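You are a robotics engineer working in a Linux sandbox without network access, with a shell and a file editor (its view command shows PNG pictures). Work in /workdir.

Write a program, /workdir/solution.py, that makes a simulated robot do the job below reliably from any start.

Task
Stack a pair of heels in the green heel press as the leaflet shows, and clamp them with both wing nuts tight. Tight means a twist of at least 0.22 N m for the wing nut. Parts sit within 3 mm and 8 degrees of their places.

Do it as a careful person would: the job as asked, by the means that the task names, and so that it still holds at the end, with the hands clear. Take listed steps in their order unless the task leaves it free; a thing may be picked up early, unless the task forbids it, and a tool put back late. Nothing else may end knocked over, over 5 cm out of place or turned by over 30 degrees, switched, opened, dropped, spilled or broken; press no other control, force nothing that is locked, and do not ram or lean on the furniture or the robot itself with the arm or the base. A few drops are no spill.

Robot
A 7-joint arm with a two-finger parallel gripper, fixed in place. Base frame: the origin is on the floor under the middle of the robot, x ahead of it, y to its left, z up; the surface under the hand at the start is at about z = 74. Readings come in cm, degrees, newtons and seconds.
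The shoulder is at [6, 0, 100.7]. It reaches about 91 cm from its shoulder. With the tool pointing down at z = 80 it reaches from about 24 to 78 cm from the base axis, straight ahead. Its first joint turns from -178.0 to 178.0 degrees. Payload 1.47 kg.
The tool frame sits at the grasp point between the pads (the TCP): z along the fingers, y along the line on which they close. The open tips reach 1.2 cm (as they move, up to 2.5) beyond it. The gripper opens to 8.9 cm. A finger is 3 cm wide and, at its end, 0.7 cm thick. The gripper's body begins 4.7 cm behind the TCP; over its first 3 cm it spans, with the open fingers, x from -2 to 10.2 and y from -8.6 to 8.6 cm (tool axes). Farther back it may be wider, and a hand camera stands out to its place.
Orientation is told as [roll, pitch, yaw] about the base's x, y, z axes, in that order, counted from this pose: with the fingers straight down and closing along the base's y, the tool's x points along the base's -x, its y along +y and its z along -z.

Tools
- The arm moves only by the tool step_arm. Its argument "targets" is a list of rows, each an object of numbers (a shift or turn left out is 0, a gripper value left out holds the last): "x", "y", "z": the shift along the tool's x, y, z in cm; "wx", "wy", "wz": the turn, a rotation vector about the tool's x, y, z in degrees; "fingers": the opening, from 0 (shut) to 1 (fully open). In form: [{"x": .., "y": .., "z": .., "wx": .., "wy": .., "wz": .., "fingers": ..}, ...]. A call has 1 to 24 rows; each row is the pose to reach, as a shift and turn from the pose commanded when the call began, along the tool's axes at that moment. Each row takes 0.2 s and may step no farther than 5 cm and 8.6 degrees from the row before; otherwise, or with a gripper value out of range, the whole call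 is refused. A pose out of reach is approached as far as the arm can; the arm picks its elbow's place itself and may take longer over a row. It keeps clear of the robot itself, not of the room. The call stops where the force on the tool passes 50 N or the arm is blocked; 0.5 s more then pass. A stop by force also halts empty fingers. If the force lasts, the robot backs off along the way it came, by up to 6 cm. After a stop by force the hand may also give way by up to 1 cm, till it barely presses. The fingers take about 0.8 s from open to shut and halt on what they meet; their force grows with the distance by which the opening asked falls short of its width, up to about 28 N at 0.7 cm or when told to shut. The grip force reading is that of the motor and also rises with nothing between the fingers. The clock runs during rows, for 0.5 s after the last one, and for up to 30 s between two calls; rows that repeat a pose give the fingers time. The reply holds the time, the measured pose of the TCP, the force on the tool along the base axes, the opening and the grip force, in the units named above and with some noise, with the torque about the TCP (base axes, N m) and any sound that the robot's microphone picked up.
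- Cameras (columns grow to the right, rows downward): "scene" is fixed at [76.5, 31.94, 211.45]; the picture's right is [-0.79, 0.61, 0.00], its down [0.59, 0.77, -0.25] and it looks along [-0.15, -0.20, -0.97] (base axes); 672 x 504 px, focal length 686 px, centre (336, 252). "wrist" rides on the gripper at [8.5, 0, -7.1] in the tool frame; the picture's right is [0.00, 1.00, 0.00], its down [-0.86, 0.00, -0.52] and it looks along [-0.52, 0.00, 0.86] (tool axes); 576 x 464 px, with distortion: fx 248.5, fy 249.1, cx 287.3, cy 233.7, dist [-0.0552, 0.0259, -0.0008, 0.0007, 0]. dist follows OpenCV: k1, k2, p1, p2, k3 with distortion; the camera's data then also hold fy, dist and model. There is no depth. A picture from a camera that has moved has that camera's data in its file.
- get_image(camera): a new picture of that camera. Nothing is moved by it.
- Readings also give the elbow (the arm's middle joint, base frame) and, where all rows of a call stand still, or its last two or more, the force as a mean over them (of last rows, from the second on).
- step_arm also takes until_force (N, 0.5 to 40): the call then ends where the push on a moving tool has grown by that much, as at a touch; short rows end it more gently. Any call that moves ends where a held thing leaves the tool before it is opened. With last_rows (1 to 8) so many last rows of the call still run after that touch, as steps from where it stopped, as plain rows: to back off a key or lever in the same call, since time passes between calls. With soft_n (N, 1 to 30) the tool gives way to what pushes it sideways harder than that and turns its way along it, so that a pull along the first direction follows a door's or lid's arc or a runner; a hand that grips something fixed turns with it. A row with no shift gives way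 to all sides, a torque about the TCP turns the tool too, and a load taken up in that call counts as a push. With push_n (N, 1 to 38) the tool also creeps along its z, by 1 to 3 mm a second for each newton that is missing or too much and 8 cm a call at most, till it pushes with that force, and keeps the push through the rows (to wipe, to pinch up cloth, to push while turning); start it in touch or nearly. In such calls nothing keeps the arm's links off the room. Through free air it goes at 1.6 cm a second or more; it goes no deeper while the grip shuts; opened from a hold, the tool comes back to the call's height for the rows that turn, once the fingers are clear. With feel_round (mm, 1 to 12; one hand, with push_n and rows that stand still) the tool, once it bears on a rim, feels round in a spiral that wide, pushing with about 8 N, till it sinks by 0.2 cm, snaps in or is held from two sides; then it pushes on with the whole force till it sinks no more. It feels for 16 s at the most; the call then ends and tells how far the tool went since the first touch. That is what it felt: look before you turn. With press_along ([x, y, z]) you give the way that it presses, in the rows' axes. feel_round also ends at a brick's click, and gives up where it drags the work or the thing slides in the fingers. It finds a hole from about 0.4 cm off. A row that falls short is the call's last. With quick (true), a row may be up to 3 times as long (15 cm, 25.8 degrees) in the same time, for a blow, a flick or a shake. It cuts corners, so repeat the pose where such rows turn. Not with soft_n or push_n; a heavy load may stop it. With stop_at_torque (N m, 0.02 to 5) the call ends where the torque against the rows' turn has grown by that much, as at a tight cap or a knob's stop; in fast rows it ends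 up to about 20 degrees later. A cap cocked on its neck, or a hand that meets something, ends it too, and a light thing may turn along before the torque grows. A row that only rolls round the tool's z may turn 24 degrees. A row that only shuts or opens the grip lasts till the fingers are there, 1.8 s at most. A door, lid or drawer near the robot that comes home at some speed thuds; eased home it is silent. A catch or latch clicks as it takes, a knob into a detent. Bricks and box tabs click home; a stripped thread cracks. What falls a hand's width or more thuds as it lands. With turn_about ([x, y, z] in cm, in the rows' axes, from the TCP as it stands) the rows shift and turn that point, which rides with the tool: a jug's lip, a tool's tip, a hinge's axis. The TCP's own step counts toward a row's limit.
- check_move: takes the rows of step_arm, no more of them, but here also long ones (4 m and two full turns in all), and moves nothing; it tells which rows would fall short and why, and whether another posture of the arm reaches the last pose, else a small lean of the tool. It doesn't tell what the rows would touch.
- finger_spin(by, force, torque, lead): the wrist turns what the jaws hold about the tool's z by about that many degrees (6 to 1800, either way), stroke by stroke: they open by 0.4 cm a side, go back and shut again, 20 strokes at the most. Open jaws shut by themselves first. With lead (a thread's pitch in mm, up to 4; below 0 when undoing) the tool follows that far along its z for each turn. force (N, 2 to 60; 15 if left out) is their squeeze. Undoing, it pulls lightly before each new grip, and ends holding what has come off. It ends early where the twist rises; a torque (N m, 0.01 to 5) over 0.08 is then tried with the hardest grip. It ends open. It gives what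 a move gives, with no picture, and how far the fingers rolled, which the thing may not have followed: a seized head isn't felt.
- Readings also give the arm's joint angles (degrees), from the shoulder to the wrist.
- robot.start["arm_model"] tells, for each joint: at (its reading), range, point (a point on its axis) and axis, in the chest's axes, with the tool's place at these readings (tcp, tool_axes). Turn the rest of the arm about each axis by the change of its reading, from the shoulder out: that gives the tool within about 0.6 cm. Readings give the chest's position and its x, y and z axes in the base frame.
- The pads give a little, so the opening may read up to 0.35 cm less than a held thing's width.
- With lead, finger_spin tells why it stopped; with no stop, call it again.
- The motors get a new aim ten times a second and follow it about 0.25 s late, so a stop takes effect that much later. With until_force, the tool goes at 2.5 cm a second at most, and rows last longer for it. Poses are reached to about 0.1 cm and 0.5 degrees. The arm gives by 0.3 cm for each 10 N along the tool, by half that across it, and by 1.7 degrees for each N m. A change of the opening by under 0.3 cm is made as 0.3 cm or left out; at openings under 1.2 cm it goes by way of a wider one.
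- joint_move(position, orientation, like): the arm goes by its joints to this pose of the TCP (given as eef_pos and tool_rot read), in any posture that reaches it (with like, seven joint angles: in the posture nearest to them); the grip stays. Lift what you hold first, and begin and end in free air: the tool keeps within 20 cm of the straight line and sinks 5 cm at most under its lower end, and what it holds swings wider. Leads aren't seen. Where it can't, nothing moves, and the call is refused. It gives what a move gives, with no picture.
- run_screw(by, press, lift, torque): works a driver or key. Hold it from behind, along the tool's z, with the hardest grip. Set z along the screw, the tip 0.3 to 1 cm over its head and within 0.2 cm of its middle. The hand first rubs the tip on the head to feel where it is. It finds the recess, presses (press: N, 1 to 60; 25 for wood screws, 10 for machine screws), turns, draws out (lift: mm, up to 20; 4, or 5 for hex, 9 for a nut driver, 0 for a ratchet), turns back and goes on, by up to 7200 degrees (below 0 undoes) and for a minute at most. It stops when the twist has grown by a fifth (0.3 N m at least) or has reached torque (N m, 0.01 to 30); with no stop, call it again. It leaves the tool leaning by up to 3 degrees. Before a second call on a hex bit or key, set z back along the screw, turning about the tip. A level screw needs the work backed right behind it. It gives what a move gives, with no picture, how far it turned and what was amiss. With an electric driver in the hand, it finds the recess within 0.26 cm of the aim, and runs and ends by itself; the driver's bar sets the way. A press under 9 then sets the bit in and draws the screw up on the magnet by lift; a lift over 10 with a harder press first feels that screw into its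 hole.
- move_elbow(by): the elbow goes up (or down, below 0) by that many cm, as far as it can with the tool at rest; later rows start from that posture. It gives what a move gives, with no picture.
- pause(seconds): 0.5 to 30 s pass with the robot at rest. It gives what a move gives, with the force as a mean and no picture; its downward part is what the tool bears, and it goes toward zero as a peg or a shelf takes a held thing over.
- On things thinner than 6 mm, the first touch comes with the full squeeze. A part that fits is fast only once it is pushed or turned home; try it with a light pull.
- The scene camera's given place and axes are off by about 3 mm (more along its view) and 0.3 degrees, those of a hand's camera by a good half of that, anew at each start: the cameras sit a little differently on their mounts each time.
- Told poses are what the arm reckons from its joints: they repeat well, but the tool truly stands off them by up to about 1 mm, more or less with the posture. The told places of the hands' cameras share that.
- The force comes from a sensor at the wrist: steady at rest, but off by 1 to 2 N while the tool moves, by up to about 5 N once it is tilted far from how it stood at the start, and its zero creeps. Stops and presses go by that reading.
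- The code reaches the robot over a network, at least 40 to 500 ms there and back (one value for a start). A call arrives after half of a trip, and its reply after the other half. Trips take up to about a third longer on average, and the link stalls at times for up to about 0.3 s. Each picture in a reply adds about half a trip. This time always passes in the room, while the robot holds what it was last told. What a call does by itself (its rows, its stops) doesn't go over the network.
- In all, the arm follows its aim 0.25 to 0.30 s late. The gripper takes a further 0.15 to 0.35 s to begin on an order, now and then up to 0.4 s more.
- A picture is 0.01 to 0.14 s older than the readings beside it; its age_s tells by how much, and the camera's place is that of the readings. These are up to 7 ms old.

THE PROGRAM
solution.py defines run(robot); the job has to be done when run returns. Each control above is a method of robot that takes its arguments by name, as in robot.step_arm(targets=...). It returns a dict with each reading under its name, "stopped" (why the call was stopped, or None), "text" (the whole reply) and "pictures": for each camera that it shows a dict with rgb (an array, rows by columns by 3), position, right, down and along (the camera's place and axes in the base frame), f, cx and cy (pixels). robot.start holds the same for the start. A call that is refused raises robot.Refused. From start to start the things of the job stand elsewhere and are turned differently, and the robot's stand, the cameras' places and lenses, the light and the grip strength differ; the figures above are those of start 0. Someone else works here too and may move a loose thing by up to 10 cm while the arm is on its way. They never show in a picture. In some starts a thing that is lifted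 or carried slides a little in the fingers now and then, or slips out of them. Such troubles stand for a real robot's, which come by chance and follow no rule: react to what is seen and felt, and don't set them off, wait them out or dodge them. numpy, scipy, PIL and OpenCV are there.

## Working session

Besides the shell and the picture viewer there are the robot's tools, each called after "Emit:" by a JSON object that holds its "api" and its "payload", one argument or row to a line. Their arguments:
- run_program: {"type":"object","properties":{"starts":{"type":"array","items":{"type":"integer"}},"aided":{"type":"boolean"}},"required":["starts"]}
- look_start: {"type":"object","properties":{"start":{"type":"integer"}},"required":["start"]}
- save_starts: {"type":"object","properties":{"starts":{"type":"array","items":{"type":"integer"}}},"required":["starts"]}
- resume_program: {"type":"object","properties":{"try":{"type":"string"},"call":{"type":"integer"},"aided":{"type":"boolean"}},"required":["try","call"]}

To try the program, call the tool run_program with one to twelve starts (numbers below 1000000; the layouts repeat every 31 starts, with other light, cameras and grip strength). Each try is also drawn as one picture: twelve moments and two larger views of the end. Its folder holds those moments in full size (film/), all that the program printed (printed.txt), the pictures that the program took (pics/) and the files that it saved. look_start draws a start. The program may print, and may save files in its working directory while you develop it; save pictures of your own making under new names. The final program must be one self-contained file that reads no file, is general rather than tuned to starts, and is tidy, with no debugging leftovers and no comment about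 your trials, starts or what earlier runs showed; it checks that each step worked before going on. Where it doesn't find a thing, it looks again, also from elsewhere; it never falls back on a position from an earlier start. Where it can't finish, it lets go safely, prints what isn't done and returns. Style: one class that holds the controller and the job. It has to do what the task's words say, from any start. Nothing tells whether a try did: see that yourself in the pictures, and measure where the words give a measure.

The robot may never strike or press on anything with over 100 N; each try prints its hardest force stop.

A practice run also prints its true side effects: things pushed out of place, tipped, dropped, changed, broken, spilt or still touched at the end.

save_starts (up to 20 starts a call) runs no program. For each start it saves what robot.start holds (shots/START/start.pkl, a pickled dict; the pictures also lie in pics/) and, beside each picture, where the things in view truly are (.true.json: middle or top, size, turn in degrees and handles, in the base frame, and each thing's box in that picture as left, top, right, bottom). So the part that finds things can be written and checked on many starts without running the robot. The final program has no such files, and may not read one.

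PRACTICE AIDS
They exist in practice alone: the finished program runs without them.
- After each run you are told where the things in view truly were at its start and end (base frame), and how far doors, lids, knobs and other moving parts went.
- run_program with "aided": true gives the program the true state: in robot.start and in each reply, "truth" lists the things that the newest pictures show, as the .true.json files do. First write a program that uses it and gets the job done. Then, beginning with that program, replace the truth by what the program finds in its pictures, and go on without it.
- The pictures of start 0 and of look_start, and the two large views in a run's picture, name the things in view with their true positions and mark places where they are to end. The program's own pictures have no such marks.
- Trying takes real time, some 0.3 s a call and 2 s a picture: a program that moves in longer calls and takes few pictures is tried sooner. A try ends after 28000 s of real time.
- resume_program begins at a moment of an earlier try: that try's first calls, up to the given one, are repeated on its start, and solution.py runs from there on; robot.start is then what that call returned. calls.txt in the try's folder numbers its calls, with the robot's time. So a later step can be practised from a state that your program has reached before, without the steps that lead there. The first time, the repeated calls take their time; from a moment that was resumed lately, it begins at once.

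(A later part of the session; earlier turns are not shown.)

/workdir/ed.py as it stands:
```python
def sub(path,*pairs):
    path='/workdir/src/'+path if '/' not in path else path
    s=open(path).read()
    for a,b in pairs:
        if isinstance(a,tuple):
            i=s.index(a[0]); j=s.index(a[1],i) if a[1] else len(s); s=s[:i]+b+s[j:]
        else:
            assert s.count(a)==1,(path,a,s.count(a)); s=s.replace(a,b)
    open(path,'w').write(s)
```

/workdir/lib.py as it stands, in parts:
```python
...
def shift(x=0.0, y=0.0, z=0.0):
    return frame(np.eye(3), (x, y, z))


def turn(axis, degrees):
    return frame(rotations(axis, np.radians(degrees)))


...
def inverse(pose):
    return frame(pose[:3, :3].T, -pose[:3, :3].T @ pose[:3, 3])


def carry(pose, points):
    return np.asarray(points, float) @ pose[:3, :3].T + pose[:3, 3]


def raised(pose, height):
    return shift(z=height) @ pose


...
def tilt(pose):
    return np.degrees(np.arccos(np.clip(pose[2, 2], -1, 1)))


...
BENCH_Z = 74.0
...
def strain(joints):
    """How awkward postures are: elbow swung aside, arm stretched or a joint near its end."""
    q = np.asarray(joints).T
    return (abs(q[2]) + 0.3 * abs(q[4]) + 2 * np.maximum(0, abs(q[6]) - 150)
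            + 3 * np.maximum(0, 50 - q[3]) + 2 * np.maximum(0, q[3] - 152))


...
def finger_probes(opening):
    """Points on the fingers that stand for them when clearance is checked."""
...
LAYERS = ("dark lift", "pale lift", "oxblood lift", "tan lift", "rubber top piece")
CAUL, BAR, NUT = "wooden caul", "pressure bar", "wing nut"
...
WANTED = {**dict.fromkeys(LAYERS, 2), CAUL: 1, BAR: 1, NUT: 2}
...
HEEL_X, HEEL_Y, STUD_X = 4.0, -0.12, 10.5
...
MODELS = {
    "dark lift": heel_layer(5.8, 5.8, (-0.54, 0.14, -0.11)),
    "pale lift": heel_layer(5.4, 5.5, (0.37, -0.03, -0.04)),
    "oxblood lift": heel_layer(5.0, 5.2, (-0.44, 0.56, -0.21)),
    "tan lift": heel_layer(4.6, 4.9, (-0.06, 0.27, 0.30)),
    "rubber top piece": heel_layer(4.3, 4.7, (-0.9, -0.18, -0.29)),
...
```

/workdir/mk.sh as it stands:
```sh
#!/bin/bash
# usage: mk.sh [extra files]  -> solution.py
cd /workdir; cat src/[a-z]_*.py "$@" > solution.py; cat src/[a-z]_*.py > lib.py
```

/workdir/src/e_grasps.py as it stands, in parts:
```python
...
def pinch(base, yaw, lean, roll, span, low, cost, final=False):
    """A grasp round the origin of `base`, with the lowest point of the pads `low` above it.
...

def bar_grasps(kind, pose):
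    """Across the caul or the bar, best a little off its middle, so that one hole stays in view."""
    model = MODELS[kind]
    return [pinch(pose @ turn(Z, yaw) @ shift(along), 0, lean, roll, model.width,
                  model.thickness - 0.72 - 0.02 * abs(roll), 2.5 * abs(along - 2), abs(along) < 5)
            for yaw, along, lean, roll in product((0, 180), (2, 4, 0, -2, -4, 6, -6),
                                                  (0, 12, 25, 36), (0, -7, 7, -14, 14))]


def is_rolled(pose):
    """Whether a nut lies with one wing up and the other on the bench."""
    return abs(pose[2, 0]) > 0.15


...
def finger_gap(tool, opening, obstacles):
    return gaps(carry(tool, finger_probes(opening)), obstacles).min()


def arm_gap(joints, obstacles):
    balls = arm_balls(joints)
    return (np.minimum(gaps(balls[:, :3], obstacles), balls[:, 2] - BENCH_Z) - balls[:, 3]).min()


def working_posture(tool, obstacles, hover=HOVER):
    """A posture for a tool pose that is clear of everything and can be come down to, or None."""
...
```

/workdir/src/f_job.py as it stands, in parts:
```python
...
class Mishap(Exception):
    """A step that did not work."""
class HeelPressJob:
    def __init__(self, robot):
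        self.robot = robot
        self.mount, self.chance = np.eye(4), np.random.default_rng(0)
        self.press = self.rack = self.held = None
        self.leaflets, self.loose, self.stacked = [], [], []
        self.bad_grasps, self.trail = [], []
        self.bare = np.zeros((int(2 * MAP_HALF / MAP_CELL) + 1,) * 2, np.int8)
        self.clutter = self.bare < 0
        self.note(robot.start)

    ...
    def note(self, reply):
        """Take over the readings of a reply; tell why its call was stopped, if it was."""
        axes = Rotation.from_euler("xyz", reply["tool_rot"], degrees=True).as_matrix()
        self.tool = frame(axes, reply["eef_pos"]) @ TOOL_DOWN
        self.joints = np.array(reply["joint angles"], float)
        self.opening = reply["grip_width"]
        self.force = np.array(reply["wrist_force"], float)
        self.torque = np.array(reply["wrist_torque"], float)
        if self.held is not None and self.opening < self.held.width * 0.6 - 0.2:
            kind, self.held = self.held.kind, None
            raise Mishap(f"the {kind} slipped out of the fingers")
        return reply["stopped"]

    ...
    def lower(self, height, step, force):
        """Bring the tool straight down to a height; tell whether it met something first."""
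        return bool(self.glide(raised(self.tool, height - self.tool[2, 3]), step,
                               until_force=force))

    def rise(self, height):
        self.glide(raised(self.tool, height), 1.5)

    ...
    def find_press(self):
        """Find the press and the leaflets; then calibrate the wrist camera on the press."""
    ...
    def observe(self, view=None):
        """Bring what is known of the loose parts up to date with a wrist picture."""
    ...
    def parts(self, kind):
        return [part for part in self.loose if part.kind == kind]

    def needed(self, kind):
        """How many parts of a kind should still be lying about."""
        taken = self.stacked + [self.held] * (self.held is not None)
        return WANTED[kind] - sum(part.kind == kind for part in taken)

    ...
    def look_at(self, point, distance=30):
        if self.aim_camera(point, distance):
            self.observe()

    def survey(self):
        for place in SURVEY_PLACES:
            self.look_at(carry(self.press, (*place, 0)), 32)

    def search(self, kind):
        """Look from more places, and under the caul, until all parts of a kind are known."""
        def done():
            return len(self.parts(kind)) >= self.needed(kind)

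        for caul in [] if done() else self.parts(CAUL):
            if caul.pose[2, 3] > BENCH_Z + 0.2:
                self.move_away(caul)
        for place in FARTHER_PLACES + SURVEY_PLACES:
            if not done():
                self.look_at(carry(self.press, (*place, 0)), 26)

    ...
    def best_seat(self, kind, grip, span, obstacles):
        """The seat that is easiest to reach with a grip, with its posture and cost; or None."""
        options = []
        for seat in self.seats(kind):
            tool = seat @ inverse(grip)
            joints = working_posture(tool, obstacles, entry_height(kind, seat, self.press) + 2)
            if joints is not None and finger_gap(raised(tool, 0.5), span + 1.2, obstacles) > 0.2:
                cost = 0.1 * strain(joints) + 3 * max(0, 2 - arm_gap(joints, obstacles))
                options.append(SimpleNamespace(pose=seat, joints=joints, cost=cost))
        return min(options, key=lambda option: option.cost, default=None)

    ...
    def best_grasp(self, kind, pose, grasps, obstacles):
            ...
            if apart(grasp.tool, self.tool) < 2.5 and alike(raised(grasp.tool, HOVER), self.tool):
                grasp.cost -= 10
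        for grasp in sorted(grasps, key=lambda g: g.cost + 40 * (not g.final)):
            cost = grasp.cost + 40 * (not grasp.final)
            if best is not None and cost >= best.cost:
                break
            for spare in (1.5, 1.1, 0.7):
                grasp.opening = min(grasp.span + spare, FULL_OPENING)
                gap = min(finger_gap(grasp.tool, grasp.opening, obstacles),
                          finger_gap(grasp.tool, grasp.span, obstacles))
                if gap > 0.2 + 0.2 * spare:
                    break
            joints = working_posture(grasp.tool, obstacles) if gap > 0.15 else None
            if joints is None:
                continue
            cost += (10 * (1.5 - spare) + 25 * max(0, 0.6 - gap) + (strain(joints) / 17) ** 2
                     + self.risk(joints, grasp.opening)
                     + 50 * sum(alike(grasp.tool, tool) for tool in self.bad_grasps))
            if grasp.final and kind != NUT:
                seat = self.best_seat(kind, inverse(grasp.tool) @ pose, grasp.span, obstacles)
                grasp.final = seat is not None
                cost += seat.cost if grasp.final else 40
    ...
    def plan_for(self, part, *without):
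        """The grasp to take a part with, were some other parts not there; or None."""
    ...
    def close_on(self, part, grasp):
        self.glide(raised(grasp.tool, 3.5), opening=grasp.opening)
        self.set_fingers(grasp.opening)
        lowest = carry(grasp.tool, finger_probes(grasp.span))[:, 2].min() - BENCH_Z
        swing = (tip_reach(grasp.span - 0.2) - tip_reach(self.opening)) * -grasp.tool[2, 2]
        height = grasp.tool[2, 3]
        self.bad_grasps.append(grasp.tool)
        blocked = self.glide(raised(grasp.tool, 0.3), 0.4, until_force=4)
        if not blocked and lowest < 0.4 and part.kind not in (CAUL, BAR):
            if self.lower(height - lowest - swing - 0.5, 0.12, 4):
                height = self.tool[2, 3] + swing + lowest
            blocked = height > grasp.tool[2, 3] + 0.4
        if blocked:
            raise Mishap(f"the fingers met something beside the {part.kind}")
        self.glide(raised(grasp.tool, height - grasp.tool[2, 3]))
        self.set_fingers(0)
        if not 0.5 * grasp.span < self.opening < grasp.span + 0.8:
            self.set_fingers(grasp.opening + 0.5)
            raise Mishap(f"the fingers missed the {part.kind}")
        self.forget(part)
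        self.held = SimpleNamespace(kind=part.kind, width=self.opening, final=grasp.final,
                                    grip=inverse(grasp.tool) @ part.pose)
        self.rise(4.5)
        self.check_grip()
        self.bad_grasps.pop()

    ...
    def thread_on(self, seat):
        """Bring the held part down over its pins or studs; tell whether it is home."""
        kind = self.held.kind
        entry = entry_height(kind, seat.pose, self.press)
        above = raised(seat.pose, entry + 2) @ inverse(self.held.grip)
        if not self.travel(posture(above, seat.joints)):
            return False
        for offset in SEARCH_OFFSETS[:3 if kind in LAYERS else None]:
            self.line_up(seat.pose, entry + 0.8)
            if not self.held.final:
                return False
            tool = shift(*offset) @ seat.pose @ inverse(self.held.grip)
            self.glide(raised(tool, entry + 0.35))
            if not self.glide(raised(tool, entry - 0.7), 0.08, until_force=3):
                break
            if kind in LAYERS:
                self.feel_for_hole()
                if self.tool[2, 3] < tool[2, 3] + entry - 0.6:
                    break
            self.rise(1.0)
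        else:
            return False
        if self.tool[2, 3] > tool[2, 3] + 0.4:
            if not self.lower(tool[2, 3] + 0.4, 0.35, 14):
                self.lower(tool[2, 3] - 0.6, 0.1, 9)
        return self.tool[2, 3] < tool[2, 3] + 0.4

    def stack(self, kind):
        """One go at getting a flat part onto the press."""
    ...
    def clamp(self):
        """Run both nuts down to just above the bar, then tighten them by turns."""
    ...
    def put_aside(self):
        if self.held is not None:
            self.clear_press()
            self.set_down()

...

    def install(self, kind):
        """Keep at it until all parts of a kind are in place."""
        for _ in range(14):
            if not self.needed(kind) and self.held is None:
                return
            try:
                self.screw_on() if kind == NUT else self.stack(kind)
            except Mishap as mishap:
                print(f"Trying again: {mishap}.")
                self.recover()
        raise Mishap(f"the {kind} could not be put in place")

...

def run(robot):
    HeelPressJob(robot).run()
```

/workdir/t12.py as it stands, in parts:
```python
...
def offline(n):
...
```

```bash
cd /workdir && cat ed.py && cat > /tmp/p1.py <<'EOF'
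import sys; sys.path.insert(0,'/workdir')
from ed import sub
sub('e_grasps.py',
(('def bar_grasps','def is_rolled'),'''def bar_grasps(kind, pose):
    """Across the caul or the bar, best a little off its middle, so that one hole stays in view."""
    model = MODELS[kind]
    grasps = []
    for yaw, along, lean, roll in product((0, 180), (2, 4, 0, -2, -4, 6, -6), (0, 12, 25, 36),
                                          (0, -6, 6, -12, 12, -20, 20)):
        low = 0.4 * model.thickness - 0.24 - 0.85 * (model.width + 0.72) * np.radians(abs(roll))
        grasps.append(pinch(pose @ turn(Z, yaw) @ shift(along), 0, lean, roll, model.width, low,
                            2.5 * abs(along - 2) + 0.7 * abs(roll), abs(along) < 5))
    return grasps


'''))
sub('f_job.py',
('''        self.bad_grasps, self.trail = [], []
''','''        self.bad_grasps, self.trail, self.falls = [], [], {}
'''),
('''        if self.held is not None and self.opening < self.held.width * 0.6 - 0.2:
            kind, self.held = self.held.kind, None
''','''        if self.held is not None and (self.opening < self.held.width * 0.6 - 0.2
                                      or "left the tool" in (reply["stopped"] or "")):
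            kind, self.held = self.held.kind, None
            self.falls[kind] = np.r_[self.tool[:2, 3], BENCH_Z]
'''),
('''        for caul in [] if done() else self.parts(CAUL):
''','''        if kind in self.falls and not done():
            self.look_at(self.falls.pop(kind), 26)
        for caul in [] if done() else self.parts(CAUL):
'''),
('''            if joints is not None and finger_gap(raised(tool, 0.5), span + 1.2, obstacles) > 0.2:
                cost = 0.1 * strain(joints) + 3 * max(0, 2 - arm_gap(joints, obstacles))
                options.append(SimpleNamespace(pose=seat, joints=joints, cost=cost))
''','''            drops = [drop for drop in (0, 0.3, 0.6)
                     if finger_gap(raised(tool, drop + 0.4), span + 1.2, obstacles) > 0.2]
            if joints is not None and drops:
                cost = (0.1 * strain(joints) + 3 * max(0, 2 - arm_gap(joints, obstacles))
                        + 25 * drops[0])
                options.append(SimpleNamespace(pose=seat, joints=joints, drop=drops[0], cost=cost))
'''),
('''                gap = min(finger_gap(grasp.tool, grasp.opening, obstacles),
                          finger_gap(grasp.tool, grasp.span, obstacles))
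                if gap > 0.2 + 0.2 * spare:
                    break
            joints = working_posture(grasp.tool, obstacles) if gap > 0.15 else None
''','''                if finger_gap(raised(grasp.tool, 0.3), grasp.opening, obstacles) > 0.2 + spare / 4:
                    break
            gap = min(finger_gap(grasp.tool, grasp.opening, obstacles),
                      finger_gap(grasp.tool, grasp.span, obstacles))
            fits = gap > 0.15 and tip_height(grasp.tool, grasp.span) > -0.2
            joints = working_posture(grasp.tool, obstacles) if fits else None
'''),
('''        lowest = carry(grasp.tool, finger_probes(grasp.span))[:, 2].min() - BENCH_Z
''','''        lowest = tip_height(grasp.tool, grasp.span)
'''),
('''        self.bad_grasps.append(grasp.tool)
        blocked''','''        self.bad_grasps.append(grasp.tool)
        part.views, part.trust = [], 0.1
        blocked'''),
('''lowest < 0.4 and part.kind not in (CAUL, BAR):''','''lowest < 0.4:'''),
('''        if self.tool[2, 3] > tool[2, 3] + 0.4:
            if not self.lower(tool[2, 3] + 0.4, 0.35, 14):
                self.lower(tool[2, 3] - 0.6, 0.1, 9)
        return self.tool[2, 3] < tool[2, 3] + 0.4
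''','''        nearly = tool[2, 3] + seat.drop + 0.4
        if self.tool[2, 3] > nearly and not self.lower(nearly, 0.35, 14):
            self.lower(nearly - 1.0, 0.1, 9)
        return self.tool[2, 3] < nearly
'''),
(('    def install(self','def run(robot)'),'''    def persist(self, step, done, aim):
        """Repeat a step until its aim is reached, backing off and looking after each mishap."""
        troubled = False
        for _ in range(14):
            try:
                if troubled:
                    self.recover()
                troubled = False
                if done():
                    return
                step()
            except Mishap as mishap:
                print(f"Trying again: {mishap}.")
                troubled = True
        raise Mishap(f"could not {aim}")

    def recover(self):
        self.rise(5)
        self.put_aside()
        self.observe()

    def run(self):
        self.find_press()
        self.survey()
        for kind in LAYERS:
            self.persist(lambda: self.search(kind),
                         lambda: len(self.parts(kind)) >= self.needed(kind), f"find each {kind}")
        for kind in WANTED:
            self.persist(self.screw_on if kind == NUT else lambda: self.stack(kind),
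                         lambda: not self.needed(kind), f"put each {kind} in place")
        self.clamp()
        self.rise(15)


'''))
sub('e_grasps.py',
('''def arm_gap(''','''def tip_height(tool, opening):
    """How far the fingertips are above the bench."""
    return carry(tool, finger_probes(opening))[:, 2].min() - BENCH_Z


def arm_gap('''))
EOF
python3 /tmp/p1.py && ./mk.sh dbg/trace.py && cat > t16.py <<'EOF'
from t12 import *
for n in range(int(sys.argv[1]),31,2):
    j=offline(n); j.falls={}; out=[]
    c=j.parts(CAUL)[0]; b=j.parts(BAR)[0]
    def S(g): return 'NONE' if g is None else '%s c%.0f l%.0f o%.1f h%.2f'%('F' if g.final else 'r',g.cost,180-tilt(g.tool),g.opening-g.span,tip_height(g.tool,g.span))
    out.append(S(j.plan_for(c)))
    j.stacked=[SimpleNamespace(kind=k,pose=j.press@shift(x,HEEL_Y,1.6+.8*i)) for i,k in enumerate(LAYERS) for x in(-4,4)]
    j.loose=[c,b]+j.parts(NUT); out.append(S(j.plan_for(c)))
    j.stacked.append(SimpleNamespace(kind=CAUL,pose=j.press@shift(z=5.6))); j.loose=[b]+j.parts(NUT); out.append(S(j.plan_for(b)))
    print(n,out,'%.1f'%min([abs(carry(inverse(l),b.pose[:3,3])[1]) for l in j.leaflets] or [99]),flush=True)
EOF
(python3 t16.py 0 > /tmp/o0 & python3 t16.py 1 > /tmp/o1; wait); cat /tmp/o0 /tmp/o1 | sort -n
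```

```text
def sub(path,*pairs):
    path='/workdir/src/'+path if '/' not in path else path
    s=open(path).read()
    for a,b in pairs:
        if isinstance(a,tuple):
            i=s.index(a[0]); j=s.index(a[1],i) if a[1] else len(s); s=s[:i]+b+s[j:]
        else:
            assert s.count(a)==1,(path,a,s.count(a)); s=s.replace(a,b)
    open(path,'w').write(s)
0 ['F c9 l0 o1.5 h0.64', 'F c0 l0 o1.5 h0.64', 'F c0 l0 o1.5 h1.28'] 4.9
1 ['F c0 l0 o1.5 h0.24', 'F c0 l0 o1.5 h0.24', 'F c0 l0 o1.5 h1.28'] 4.8
2 ['F c2 l0 o1.5 h0.24', 'F c2 l0 o1.5 h0.24', 'F c11 l0 o1.1 h1.28'] 2.0
3 ['F c1 l0 o1.5 h0.64', 'F c1 l0 o1.5 h0.64', 'F c12 l0 o0.7 h1.28'] 1.9
4 ['F c0 l0 o1.5 h1.44', 'F c0 l0 o1.5 h1.44', 'F c7 l0 o1.1 h1.28'] 1.7
5 ['F c1 l0 o1.5 h0.24', 'F c1 l0 o1.5 h0.24', 'F c1 l0 o1.5 h1.28'] 3.3
6 ['F c23 l12 o1.5 h0.67', 'F c29 l12 o1.5 h0.67', 'F c0 l0 o1.5 h1.28'] 3.3
7 ['F c9 l0 o1.1 h1.04', 'F c9 l0 o1.1 h1.04', 'F c0 l0 o1.5 h1.28'] 4.2
8 ['F c6 l0 o1.5 h0.94', 'F c1 l0 o1.5 h0.94', 'F c0 l0 o1.5 h1.28'] 4.1
9 ['F c0 l0 o1.5 h1.44', 'F c0 l0 o1.5 h1.44', 'F c3 l0 o1.5 h1.28'] 2.4
10 ['F c10 l0 o1.1 h0.84', 'F c5 l0 o1.5 h0.84', 'F c0 l0 o1.5 h1.28'] 3.1
11 ['F c10 l0 o1.5 h1.04', 'F c1 l0 o1.5 h1.04', 'F c1 l0 o1.5 h1.28'] 2.6
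12 ['F c0 l0 o1.5 h0.24', 'F c0 l0 o1.5 h0.24', 'F c7 l6 o1.5 h1.04'] 2.5
13 ['F c6 l0 o1.1 h1.44', 'F c6 l0 o1.1 h1.44', 'F c0 l0 o1.5 h1.28'] 3.4
14 ['F c5 l0 o1.5 h1.34', 'F c5 l0 o1.5 h1.34', 'F c1 l0 o1.5 h1.28'] 2.7
15 ['F c12 l12 o1.5 h0.84', 'F c1 l0 o1.5 h0.84', 'F c1 l0 o1.5 h1.28'] 3.1
16 ['F c0 l0 o1.5 h0.84', 'F c0 l0 o1.5 h0.84', 'F c10 l0 o1.1 h1.28'] 2.3
17 ['F c5 l0 o1.5 h1.04', 'F c0 l0 o1.5 h1.04', 'F c0 l0 o1.5 h1.28'] 4.3
18 ['F c0 l0 o1.5 h0.74', 'F c0 l0 o1.5 h0.74', 'F c0 l0 o1.5 h1.28'] 4.1
19 ['F c0 l0 o1.5 h0.24', 'F c0 l0 o1.5 h0.24', 'F c0 l0 o1.5 h1.28'] 3.4
20 ['F c1 l0 o1.5 h0.24', 'F c1 l0 o1.5 h0.24', 'F c1 l0 o1.5 h1.28'] 4.1
21 ['F c4 l0 o1.5 h0.24', 'F c4 l0 o1.5 h0.24', 'F c0 l0 o1.5 h1.28'] 5.1
22 ['F c9 l0 o1.5 h1.04', 'F c0 l0 o1.5 h1.04', 'F c0 l0 o1.5 h1.28'] 4.2
23 ['F c3 l0 o1.5 h1.04', 'F c3 l0 o1.5 h1.04', 'F c0 l0 o1.5 h1.28'] 4.0
24 ['F c1 l0 o1.5 h0.24', 'F c1 l0 o1.5 h0.24', 'F c1 l0 o1.5 h1.28'] 3.4
25 ['F c9 l12 o1.5 h0.24', 'F c0 l0 o1.5 h0.24', 'F c31 l26 o0.7 h1.04'] 2.1
26 ['F c3 l12 o1.5 h1.04', 'F c0 l0 o1.5 h1.04', 'F c0 l0 o1.5 h1.28'] 4.6
27 ['F c1 l0 o1.5 h0.74', 'F c1 l0 o1.5 h0.74', 'F c1 l0 o1.5 h1.28'] 3.0
28 ['F c3 l0 o1.5 h1.04', 'F c0 l0 o1.5 h1.04', 'F c0 l0 o1.5 h1.28'] 4.2
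29 ['F c9 l0 o1.5 h1.04', 'F c0 l0 o1.5 h1.04', 'F c3 l0 o1.5 h1.28'] 3.4
30 ['F c11 l0 o1.5 h1.04', 'F c2 l0 o1.5 h1.04', 'F c1 l0 o1.5 h1.28'] 4.4
```

Emit:
{"api": "run_program", "payload": {
  "starts": [65,79,67,87,88,78,66,84,92,64],
  "aided": true
}}

```text
start 65: the program ran to its end; ended at 1545 s after 713 calls; force stops 0; side effects: none; picture: runs/027_start65/film.png
truly, at the start (base frame, cm): dark lift middle [71.4, 3.4, 74.4], turned 124.0 degrees; dark lift middle [26.8, -12.4, 74.4], turned 24.0 degrees; pale lift middle [42.7, 16.4, 74.4], turned 175.0 degrees; pale lift middle [76.4, -7.7, 74.4], turned 50.0 degrees; oxblood lift middle [30.6, 0.1, 74.4], turned -149.0 degrees; oxblood lift middle [36.2, 8.5, 74.4], turned 99.0 degrees; tan lift middle [62.7, 8.8, 74.4], turned 100.0 degrees; tan lift middle [39.1, 26.5, 74.4], turned -3.0 degrees; rubber top piece middle [78.1, 12.2, 74.4], turned -107.0 degrees; rubber top piece middle [54.3, 7.2, 74.4], turned 134.0 degrees; wooden caul middle [57.9, 19.9, 75.0], turned 132.0 degrees; pressure bar middle [52.0, -17.3, 75.6], turned 180.0 degrees; wing nut middle [65.6, -11.2, 74.8], turned -51.0 degrees; wing nut middle [40.1, -10.4, 74.8], turned 69.0 degrees; leaflet middle [52.0, -29.6, 87.3], turned 180.0 degrees; bar rest middle [52.0, -14.0, 74.6], turned 180.0 degrees
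truly, at the end (base frame, cm): dark lift middle [48.0, -2.1, 76.0], turned 180.0 degrees; dark lift middle [56.1, -2.0, 76.0], turned -180.0 degrees; pale lift middle [56.1, -1.9, 76.8], turned -180.0 degrees; pale lift middle [48.1, -1.8, 76.8], turned -180.0 degrees; oxblood lift middle [48.1, -1.7, 77.6], turned -180.0 degrees; oxblood lift middle [56.0, -1.7, 77.6], turned -180.0 degrees; tan lift middle [56.0, -1.5, 78.4], turned 180.0 degrees; tan lift middle [48.0, -1.5, 78.4], turned 180.0 degrees; rubber top piece middle [56.1, -1.4, 79.2], turned 180.0 degrees; rubber top piece middle [48.0, -1.5, 79.2], turned 178.0 degrees; wooden caul middle [52.0, -1.5, 80.2], turned -180.0 degrees; pressure bar middle [52.1, -1.5, 81.2], turned -180.0 degrees; wing nut middle [62.5, -1.5, 82.8], turned 68.0 degrees; wing nut middle [41.5, -1.5, 82.6], turned -85.0 degrees; bar rest middle [52.0, -14.0, 74.6], turned 180.0 degrees; leaflet middle [52.0, -29.6, 87.3], turned 180.0 degrees
Trying again: the fingers missed the dark lift.

start 79: the program ran to its end; ended at 1504 s after 664 calls; force stops 0; side effects: none; picture: runs/027_start79/film.png
truly, at the start (base frame, cm): dark lift middle [42.5, -9.6, 74.4], turned -122.0 degrees; dark lift middle [74.5, -32.7, 74.4], turned 42.0 degrees; pale lift middle [48.6, -30.7, 74.4], turned -109.0 degrees; pale lift middle [53.3, -20.7, 74.4], turned -174.0 degrees; oxblood lift middle [38.1, -31.6, 74.4], turned 113.0 degrees; oxblood lift middle [54.2, -3.9, 74.4], turned 159.0 degrees; tan lift middle [49.0, -41.9, 74.4], turned -61.0 degrees; tan lift middle [62.4, -40.4, 74.4], turned -53.0 degrees; rubber top piece middle [68.9, 10.6, 74.4], turned 121.0 degrees; rubber top piece middle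 [43.2, 5.7, 74.4], turned 138.0 degrees; wooden caul middle [50.0, -31.7, 75.4], turned -60.0 degrees; pressure bar middle [75.1, -14.4, 75.6], turned -88.0 degrees; wing nut middle [87.6, 6.0, 74.8], turned 137.0 degrees; wing nut middle [72.1, -44.4, 74.8], turned -27.0 degrees
truly, at the end (base frame, cm): dark lift middle [62.0, -14.0, 76.0], turned -90.0 degrees; dark lift middle [62.1, -22.0, 76.0], turned -89.0 degrees; pale lift middle [61.9, -22.0, 76.8], turned -89.0 degrees; pale lift middle [61.9, -14.0, 76.8], turned -90.0 degrees; oxblood lift middle [61.8, -22.0, 77.6], turned -89.0 degrees; oxblood lift middle [61.7, -14.0, 77.6], turned -90.0 degrees; tan lift middle [61.6, -22.0, 78.4], turned -89.0 degrees; tan lift middle [61.6, -14.0, 78.4], turned -90.0 degrees; rubber top piece middle [61.4, -22.0, 79.2], turned -90.0 degrees; rubber top piece middle [61.5, -14.0, 79.2], turned -91.0 degrees; wooden caul middle [61.6, -18.0, 80.2], turned -90.0 degrees; pressure bar middle [61.5, -18.0, 81.2], turned 90.0 degrees; wing nut middle [61.5, -7.5, 82.7], turned -65.0 degrees; wing nut middle [61.5, -28.5, 82.7], turned 95.0 degrees; bar rest middle [71.8, -14.5, 74.6], turned -88.0 degrees; leaflet middle [89.9, -19.7, 87.3], turned -90.0 degrees
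Trying again: the fingers missed the tan lift.
Trying again: the fingers missed the wing nut.

start 67: the program ran to its end; ended at 1079 s after 479 calls; force stops 0; side effects: none; picture: runs/027_start67/film.png
truly, at the start (base frame, cm): dark lift middle [51.1, 27.6, 74.4], turned -144.0 degrees; dark lift middle [37.0, 0.2, 74.4], turned 90.0 degrees; pale lift middle [39.9, 17.4, 74.4], turned -93.0 degrees; pale lift middle [73.3, -2.9, 74.4], turned -140.0 degrees; oxblood lift middle [40.6, 33.9, 74.4], turned 75.0 degrees; oxblood lift middle [76.7, 32.2, 74.4], turned 18.0 degrees; tan lift middle [54.9, 16.2, 74.4], turned -174.0 degrees; tan lift middle [25.6, 25.5, 74.4], turned -34.0 degrees; rubber top piece middle [85.8, 3.3, 74.4], turned -142.0 degrees; rubber top piece middle [27.7, 5.1, 74.4], turned 118.0 degrees; wooden caul middle [69.6, 19.2, 74.6], turned -63.0 degrees; pressure bar middle [51.4, -6.7, 75.6], turned 179.0 degrees; wing nut middle [63.3, -1.0, 74.8], turned -152.0 degrees; wing nut middle [25.1, -11.8, 74.8], turned -15.0 degrees; leaflet middle [52.0, -19.6, 87.3], turned 180.0 degrees; bar rest middle [51.5, -3.4, 74.6], turned 179.0 degrees
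truly, at the end (base frame, cm): dark lift middle [47.9, 8.0, 76.0], turned 180.0 degrees; dark lift middle [56.0, 8.0, 76.0], turned 180.0 degrees; pale lift middle [47.9, 8.2, 76.8], turned 180.0 degrees; pale lift middle [56.1, 8.2, 76.8], turned -180.0 degrees; oxblood lift middle [53.1, 7.0, 77.5], turned 108.0 degrees; oxblood lift middle [47.9, 8.3, 77.6], turned 180.0 degrees; tan lift middle [54.9, 16.2, 74.4], turned -174.0 degrees; tan lift middle [25.6, 25.5, 74.4], turned -34.0 degrees; rubber top piece middle [85.8, 3.3, 74.4], turned -142.0 degrees; rubber top piece middle [27.7, 5.1, 74.4], turned 118.0 degrees; wooden caul middle [47.6, 27.6, 74.6], turned 0.0 degrees; pressure bar middle [51.4, -6.7, 75.6], turned 179.0 degrees; wing nut middle [63.3, -1.0, 74.8], turned -152.0 degrees; wing nut middle [25.1, -11.8, 74.8], turned -15.0 degrees; bar rest middle [51.5, -3.4, 74.6], turned 179.0 degrees; left toe half middle [90.9, -7.3, 76.2], turned -180.0 degrees
Trying again: the oxblood lift slipped out of the fingers.
Trying again: no oxblood lift was found.
Trying again: no oxblood lift was found.
Trying again: no oxblood lift was found.
Trying again: no oxblood lift was found.
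Trying again: no oxblood lift was found.
Trying again: no oxblood lift was found.
Trying again: no oxblood lift was found.
Trying again: no oxblood lift was found.
Trying again: no oxblood lift was found.
Trying again: no oxblood lift was found.
^^^^^^^^^^^^^^^^^^^^^^^^^^^^^^^^^^^^^^^^^^^^^^^^^^^^^^^^^^
  File "solution.py", line 1896, in persist
    raise Mishap(f"could not {aim}")
<run_path>.Mishap: could not put each oxblood lift in place

start 87: the program ran to its end; ended at 622 s after 309 calls; force stops 0; side effects: none; picture: runs/027_start87/film.png
truly, at the start (base frame, cm): dark lift middle [57.1, -0.6, 74.4], turned 83.0 degrees; dark lift middle [69.4, -43.3, 74.4], turned -52.0 degrees; pale lift middle [42.1, -37.4, 74.4], turned 59.0 degrees; pale lift middle [39.0, -13.1, 74.4], turned -79.0 degrees; oxblood lift middle [63.8, -52.7, 74.4], turned 163.0 degrees; oxblood lift middle [53.5, -34.1, 74.4], turned 77.0 degrees; tan lift middle [46.6, -14.1, 74.4], turned 16.0 degrees; tan lift middle [51.8, -49.8, 74.4], turned -60.0 degrees; rubber top piece middle [76.2, -1.7, 74.4], turned 27.0 degrees; rubber top piece middle [40.6, -47.5, 74.4], turned 72.0 degrees; wooden caul middle [62.3, -2.6, 74.6], turned 74.0 degrees; pressure bar middle [77.3, -28.0, 75.6], turned -90.0 degrees; wing nut middle [72.3, -15.2, 74.8], turned -31.0 degrees; wing nut middle [71.6, -53.8, 74.8], turned -71.0 degrees
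truly, at the end (base frame, cm): dark lift middle [60.4, -28.0, 76.0], turned -178.0 degrees; dark lift middle [48.0, -24.9, 74.4], turned -90.0 degrees; pale lift middle [42.1, -37.4, 74.4], turned 59.0 degrees; pale lift middle [39.0, -13.1, 74.4], turned -79.0 degrees; oxblood lift middle [63.8, -52.7, 74.4], turned 163.0 degrees; oxblood lift middle [53.5, -34.1, 74.4], turned 77.0 degrees; tan lift middle [46.6, -14.1, 74.4], turned 16.0 degrees; tan lift middle [51.8, -49.8, 74.4], turned -60.0 degrees; rubber top piece middle [76.2, -1.7, 74.4], turned 27.0 degrees; rubber top piece middle [40.6, -47.5, 74.4], turned 72.0 degrees; wooden caul middle [62.3, -2.6, 74.6], turned 74.0 degrees; pressure bar middle [77.3, -28.0, 75.6], turned -90.0 degrees; wing nut middle [72.3, -15.2, 74.8], turned -31.0 degrees; wing nut middle [71.6, -53.8, 74.8], turned -71.0 degrees; bar rest middle [74.0, -28.0, 74.6], turned -90.0 degrees; right toe half middle [49.2, 10.9, 76.2], turned -90.0 degrees
Trying again: the dark lift slipped out of the fingers.
Trying again: the dark lift slipped out of the fingers.
Trying again: the dark lift slipped out of the fingers.
Trying again: the dark lift slipped out of the fingers.
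  ^^^^^^^^^^^^^^^^^^^^^^^^^^^^^^^^^^^^^^^^^^^^^^^^^^^^^^^^^^^
  File "solution.py", line 1896, in persist
    raise Mishap(f"could not {aim}")
<run_path>.Mishap: could not put each dark lift in place

start 88: the program ran to its end; ended at 1398 s after 707 calls; force stops 0; side effects: none; picture: runs/027_start88/film.png
truly, at the start (base frame, cm): dark lift middle [73.4, 18.2, 74.4], turned 85.0 degrees; dark lift middle [41.1, -8.2, 74.4], turned -156.0 degrees; pale lift middle [36.6, 32.3, 74.4], turned 150.0 degrees; pale lift middle [55.7, 19.7, 74.4], turned 164.0 degrees; oxblood lift middle [36.8, 13.7, 74.4], turned 126.0 degrees; oxblood lift middle [91.0, 3.7, 74.4], turned 174.0 degrees; tan lift middle [63.5, 13.4, 74.4], turned -16.0 degrees; tan lift middle [41.5, 4.3, 74.4], turned -124.0 degrees; rubber top piece middle [80.6, -3.5, 74.4], turned -33.0 degrees; rubber top piece middle [47.0, 13.0, 74.4], turned -170.0 degrees; wooden caul middle [48.4, 15.3, 75.4], turned -161.0 degrees; pressure bar middle [61.3, -10.1, 75.6], turned -176.0 degrees; wing nut middle [82.5, -13.1, 74.8], turned 148.0 degrees; wing nut middle [29.4, -2.0, 74.8], turned -26.0 degrees; leaflet middle [57.0, -24.6, 87.3], turned 180.0 degrees; bar rest middle [61.0, -6.8, 74.6], turned -176.0 degrees
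truly, at the end (base frame, cm): dark lift middle [53.0, 3.1, 76.0], turned 180.0 degrees; dark lift middle [61.1, 3.0, 76.0], turned -180.0 degrees; pale lift middle [53.0, 3.2, 76.8], turned 180.0 degrees; pale lift middle [61.1, 3.2, 76.8], turned -180.0 degrees; oxblood lift middle [61.0, 3.3, 77.6], turned 179.0 degrees; oxblood lift middle [53.0, 3.3, 77.6], turned 180.0 degrees; tan lift middle [53.0, 3.5, 78.4], turned 180.0 degrees; tan lift middle [61.0, 3.4, 78.4], turned 180.0 degrees; rubber top piece middle [61.0, 3.6, 79.2], turned 180.0 degrees; rubber top piece middle [53.0, 3.5, 79.2], turned 180.0 degrees; wooden caul middle [57.0, 3.5, 80.2], turned -180.0 degrees; pressure bar middle [57.1, 3.6, 81.2], turned 180.0 degrees; wing nut middle [67.5, 3.5, 82.6], turned -73.0 degrees; wing nut middle [46.5, 3.5, 82.8], turned -111.0 degrees; bar rest middle [61.0, -6.8, 74.6], turned -176.0 degrees; leaflet middle [57.0, -24.6, 87.3], turned 180.0 degrees
Trying again: the fingers missed the dark lift.

start 78: the program ran to its end; ended at 560 s after 213 calls; force stops 0; side effects: none; picture: runs/027_start78/film.png
truly, at the start (base frame, cm): dark lift middle [74.6, -8.7, 74.4], turned 135.0 degrees; dark lift middle [38.4, -4.7, 74.4], turned -84.0 degrees; pale lift middle [45.8, 23.4, 74.4], turned 93.0 degrees; pale lift middle [82.6, 23.5, 74.4], turned -139.0 degrees; oxblood lift middle [40.7, 3.2, 74.4], turned -15.0 degrees; oxblood lift middle [80.8, 11.2, 74.4], turned 16.0 degrees; tan lift middle [53.7, 10.5, 74.4], turned -141.0 degrees; tan lift middle [34.9, 17.3, 74.4], turned 107.0 degrees; rubber top piece middle [89.2, 0.4, 74.4], turned 24.0 degrees; rubber top piece middle [55.8, 21.8, 74.4], turned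 -27.0 degrees; wooden caul middle [62.3, 23.0, 75.2], turned 19.0 degrees; pressure bar middle [57.0, -12.3, 75.6], turned 180.0 degrees; wing nut middle [76.1, 0.0, 74.8], turned 144.0 degrees; wing nut middle [34.3, -12.1, 75.2], turned 175.0 degrees; bar rest middle [57.0, -9.0, 74.6], turned 180.0 degrees; leaflet middle [57.0, -24.6, 87.3], turned 180.0 degrees
truly, at the end (base frame, cm): dark lift middle [53.0, 3.0, 76.0], turned -180.0 degrees; dark lift middle [61.0, 3.0, 76.0], turned -179.0 degrees; pale lift middle [53.1, 3.2, 76.8], turned -180.0 degrees; pale lift middle [61.1, 3.2, 76.8], turned 180.0 degrees; oxblood lift middle [61.1, 3.3, 77.6], turned -180.0 degrees; oxblood lift middle [80.8, 11.2, 74.4], turned 16.0 degrees; tan lift middle [53.7, 10.5, 74.4], turned -141.0 degrees; tan lift middle [34.9, 17.3, 74.4], turned 107.0 degrees; rubber top piece middle [89.2, 0.4, 74.4], turned 24.0 degrees; rubber top piece middle [55.8, 21.8, 74.4], turned -27.0 degrees; wooden caul middle [52.5, 35.0, 74.6], turned 15.0 degrees; pressure bar middle [57.0, -12.3, 75.6], turned 180.0 degrees; wing nut middle [76.1, 0.0, 74.8], turned 144.0 degrees; wing nut middle [34.3, -12.1, 75.2], turned 175.0 degrees
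Trying again: the dark lift was not made out well enough.
Trying again: the oxblood lift cannot be got at.
Trying again: the oxblood lift cannot be got at.
Trying again: the oxblood lift cannot be got at.
Trying again: the oxblood lift cannot be got at.
Trying again: the oxblood lift cannot be got at.
Trying again: the oxblood lift cannot be got at.
Trying again: the oxblood lift cannot be got at.
Trying again: the oxblood lift cannot be got at.
Trying again: the oxblood lift cannot be got at.
Trying again: the oxblood lift cannot be got at.
Trying again: the oxblood lift cannot be got at.
Trying again: the oxblood lift cannot be got at.
Trying again: the oxblood lift cannot be got at.
^^^^^^^^^^^^^^^^^^^^^^^^^^^^^^^^^^^^^^^^^^^^^^^^^^^^^^^^^^
  File "solution.py", line 1896, in persist
    raise Mishap(f"could not {aim}")
<run_path>.Mishap: could not put each oxblood lift in place

start 66: the program ran to its end; ended at 1378 s after 693 calls; force stops 0; side effects: none; picture: runs/027_start66/film.png
truly, at the start (base frame, cm): dark lift middle [86.3, 5.6, 74.4], turned -23.0 degrees; dark lift middle [36.8, -10.3, 74.4], turned -177.0 degrees; pale lift middle [73.0, 26.3, 74.4], turned 180.0 degrees; pale lift middle [72.9, 16.7, 74.4], turned 53.0 degrees; oxblood lift middle [43.2, 2.5, 74.4], turned 78.0 degrees; oxblood lift middle [83.2, 27.3, 74.4], turned -64.0 degrees; tan lift middle [44.8, 11.4, 74.4], turned 72.0 degrees; tan lift middle [57.1, 24.3, 74.4], turned 118.0 degrees; rubber top piece middle [81.8, -3.6, 74.4], turned -18.0 degrees; rubber top piece middle [57.2, 13.5, 74.4], turned -121.0 degrees; wooden caul middle [62.0, -6.2, 75.8], turned 180.0 degrees; pressure bar middle [62.0, -12.3, 75.6], turned 180.0 degrees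; wing nut middle [77.7, 8.0, 74.8], turned -154.0 degrees; wing nut middle [48.5, 24.7, 74.8], turned -4.0 degrees
truly, at the end (base frame, cm): dark lift middle [58.0, 3.0, 76.0], turned 179.0 degrees; dark lift middle [66.1, 3.0, 76.0], turned -180.0 degrees; pale lift middle [66.1, 3.1, 76.8], turned -180.0 degrees; pale lift middle [58.0, 3.1, 76.8], turned 179.0 degrees; oxblood lift middle [66.0, 3.3, 77.6], turned 180.0 degrees; oxblood lift middle [58.0, 3.3, 77.6], turned 179.0 degrees; tan lift middle [66.0, 3.4, 78.4], turned 180.0 degrees; tan lift middle [58.0, 3.4, 78.4], turned -180.0 degrees; rubber top piece middle [57.9, 3.5, 79.2], turned -180.0 degrees; rubber top piece middle [66.0, 3.5, 79.2], turned -180.0 degrees; wooden caul middle [62.0, 3.5, 80.2], turned 0.0 degrees; pressure bar middle [62.0, 3.5, 81.2], turned 0.0 degrees; wing nut middle [72.5, 3.5, 82.7], turned -52.0 degrees; wing nut middle [51.5, 3.5, 82.7], turned 131.0 degrees; bar rest middle [62.0, -9.0, 74.6], turned 180.0 degrees; leaflet middle [62.0, -24.6, 87.3], turned 180.0 degrees
Trying again: the fingers met something beside the dark lift.
Trying again: the fingers missed the wing nut.
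Trying again: the wing nut slipped out of the fingers.

start 84: the program ran to its end; ended at 1293 s after 680 calls; force stops 0; side effects: none; picture: runs/027_start84/film.png
truly, at the start (base frame, cm): dark lift middle [68.8, 31.0, 74.4], turned 137.0 degrees; dark lift middle [34.6, -5.1, 74.4], turned -178.0 degrees; pale lift middle [30.2, 22.4, 74.4], turned -72.0 degrees; pale lift middle [52.6, 19.6, 74.4], turned -62.0 degrees; oxblood lift middle [43.3, 20.3, 74.4], turned -129.0 degrees; oxblood lift middle [61.6, 19.5, 74.4], turned -110.0 degrees; tan lift middle [29.9, 2.3, 74.4], turned 9.0 degrees; tan lift middle [43.9, 31.2, 74.4], turned 156.0 degrees; rubber top piece middle [78.6, 4.5, 74.4], turned 90.0 degrees; rubber top piece middle [25.0, 12.4, 74.4], turned 175.0 degrees; wooden caul middle [67.9, 25.9, 75.4], turned -151.0 degrees; pressure bar middle [54.9, -5.7, 75.6], turned 179.0 degrees; wing nut middle [70.6, 10.2, 74.8], turned 97.0 degrees; wing nut middle [26.9, -10.2, 74.8], turned 95.0 degrees; leaflet middle [52.0, -19.6, 87.3], turned 180.0 degrees; bar rest middle [55.0, -2.4, 74.6], turned 179.0 degrees
truly, at the end (base frame, cm): dark lift middle [56.1, 8.0, 76.0], turned 180.0 degrees; dark lift middle [47.9, 8.0, 76.0], turned 180.0 degrees; pale lift middle [48.1, 8.2, 76.8], turned -180.0 degrees; pale lift middle [56.1, 8.2, 76.8], turned -180.0 degrees; oxblood lift middle [56.1, 8.3, 77.6], turned -180.0 degrees; oxblood lift middle [48.1, 8.3, 77.6], turned -180.0 degrees; tan lift middle [48.0, 8.5, 78.4], turned -180.0 degrees; tan lift middle [56.0, 8.4, 78.4], turned 180.0 degrees; rubber top piece middle [56.0, 8.5, 79.2], turned 180.0 degrees; rubber top piece middle [48.0, 8.6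, 79.2], turned -179.0 degrees; wooden caul middle [52.1, 8.4, 80.2], turned -180.0 degrees; pressure bar middle [52.0, 8.5, 81.2], turned 180.0 degrees; wing nut middle [62.5, 8.5, 82.7], turned 134.0 degrees; wing nut middle [41.5, 8.5, 82.7], turned -45.0 degrees; bar rest middle [55.0, -2.4, 74.6], turned 179.0 degrees; leaflet middle [52.0, -19.6, 87.3], turned 180.0 degrees

start 92: the program ran to its end; ended at 1340 s after 708 calls; force stops 0; side effects: none; picture: runs/027_start92/film.png
truly, at the start (base frame, cm): dark lift middle [66.5, 19.3, 74.4], turned 121.0 degrees; dark lift middle [32.5, 1.8, 74.4], turned -125.0 degrees; pale lift middle [34.6, 26.5, 74.4], turned 50.0 degrees; pale lift middle [65.7, 33.6, 74.4], turned 139.0 degrees; oxblood lift middle [37.4, 18.1, 74.4], turned -100.0 degrees; oxblood lift middle [77.0, 23.3, 74.4], turned 96.0 degrees; tan lift middle [55.0, 25.4, 74.4], turned 89.0 degrees; tan lift middle [28.1, 14.1, 74.4], turned 107.0 degrees; rubber top piece middle [68.2, 10.4, 74.4], turned -99.0 degrees; rubber top piece middle [57.2, 16.0, 74.4], turned -69.0 degrees; wooden caul middle [35.7, 16.1, 75.4], turned 178.0 degrees; pressure bar middle [55.2, -5.4, 75.6], turned -174.0 degrees; wing nut middle [78.1, -9.8, 74.8], turned 143.0 degrees; wing nut middle [25.4, -9.9, 74.8], turned -54.0 degrees
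truly, at the end (base frame, cm): dark lift middle [48.0, 8.0, 76.0], turned -180.0 degrees; dark lift middle [56.0, 8.0, 76.0], turned -180.0 degrees; pale lift middle [48.0, 8.1, 76.8], turned -180.0 degrees; pale lift middle [56.0, 8.2, 76.8], turned -180.0 degrees; oxblood lift middle [56.0, 8.3, 77.6], turned -180.0 degrees; oxblood lift middle [48.0, 8.3, 77.6], turned 180.0 degrees; tan lift middle [56.0, 8.5, 78.4], turned -180.0 degrees; tan lift middle [48.0, 8.5, 78.4], turned 180.0 degrees; rubber top piece middle [48.0, 8.5, 79.2], turned -180.0 degrees; rubber top piece middle [56.0, 8.5, 79.2], turned 178.0 degrees; wooden caul middle [52.1, 8.6, 80.2], turned 180.0 degrees; pressure bar middle [52.1, 8.5, 81.2], turned 0.0 degrees; wing nut middle [62.5, 8.5, 82.7], turned 134.0 degrees; wing nut middle [41.5, 8.5, 82.7], turned 139.0 degrees; bar rest middle [54.8, -2.1, 74.6], turned -174.0 degrees; leaflet middle [52.0, -19.6, 87.3], turned 180.0 degrees
Trying again: the fingers missed the wing nut.

start 64: the program ran to its end; ended at 1219 s after 581 calls; force stops 0; side effects: none; picture: runs/027_start64/film.png
truly, at the start (base frame, cm): dark lift middle [68.7, -31.3, 74.4], turned 19.0 degrees; dark lift middle [25.9, -32.7, 74.4], turned -38.0 degrees; pale lift middle [42.4, -2.3, 74.4], turned 99.0 degrees; pale lift middle [56.8, -47.6, 74.4], turned -161.0 degrees; oxblood lift middle [39.0, -22.2, 74.4], turned 131.0 degrees; oxblood lift middle [64.2, -23.3, 74.4], turned -114.0 degrees; tan lift middle [53.3, -37.3, 74.4], turned 69.0 degrees; tan lift middle [28.2, -19.0, 74.4], turned -66.0 degrees; rubber top piece middle [47.4, -53.3, 74.4], turned -149.0 degrees; rubber top piece middle [47.7, -29.4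, 74.4], turned -92.0 degrees; wooden caul middle [12.6, -30.4, 74.6], turned -143.0 degrees; pressure bar middle [31.5, -48.4, 75.6], turned 137.0 degrees; wing nut middle [52.8, -63.7, 74.8], turned 166.0 degrees; wing nut middle [48.8, -12.4, 74.8], turned 156.0 degrees; leaflet middle [23.0, -57.7, 87.3], turned 135.0 degrees; bar rest middle [33.8, -46.0, 74.6], turned 137.0 degrees
truly, at the end (base frame, cm): dark lift middle [39.7, -35.4, 76.0], turned 135.0 degrees; dark lift middle [45.3, -41.0, 76.0], turned 135.0 degrees; pale lift middle [39.8, -35.3, 76.8], turned 135.0 degrees; pale lift middle [45.4, -40.9, 76.8], turned 135.0 degrees; oxblood lift middle [39.8, -35.1, 77.6], turned 135.0 degrees; oxblood lift middle [45.4, -40.8, 77.6], turned 135.0 degrees; tan lift middle [39.9, -35.0, 78.4], turned 135.0 degrees; tan lift middle [45.6, -40.7, 78.4], turned 135.0 degrees; rubber top piece middle [40.0, -35.0, 79.2], turned 137.0 degrees; rubber top piece middle [45.7, -40.6, 79.2], turned 135.0 degrees; wooden caul middle [42.8, -37.8, 80.2], turned 135.0 degrees; pressure bar middle [42.9, -37.8, 81.2], turned 135.0 degrees; wing nut middle [50.2, -45.2, 82.7], turned 78.0 degrees; wing nut middle [35.4, -30.4, 82.7], turned 64.0 degrees; bar rest middle [33.8, -46.0, 74.6], turned 137.0 degrees; leaflet middle [23.0, -57.7, 87.3], turned 135.0 degrees
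```

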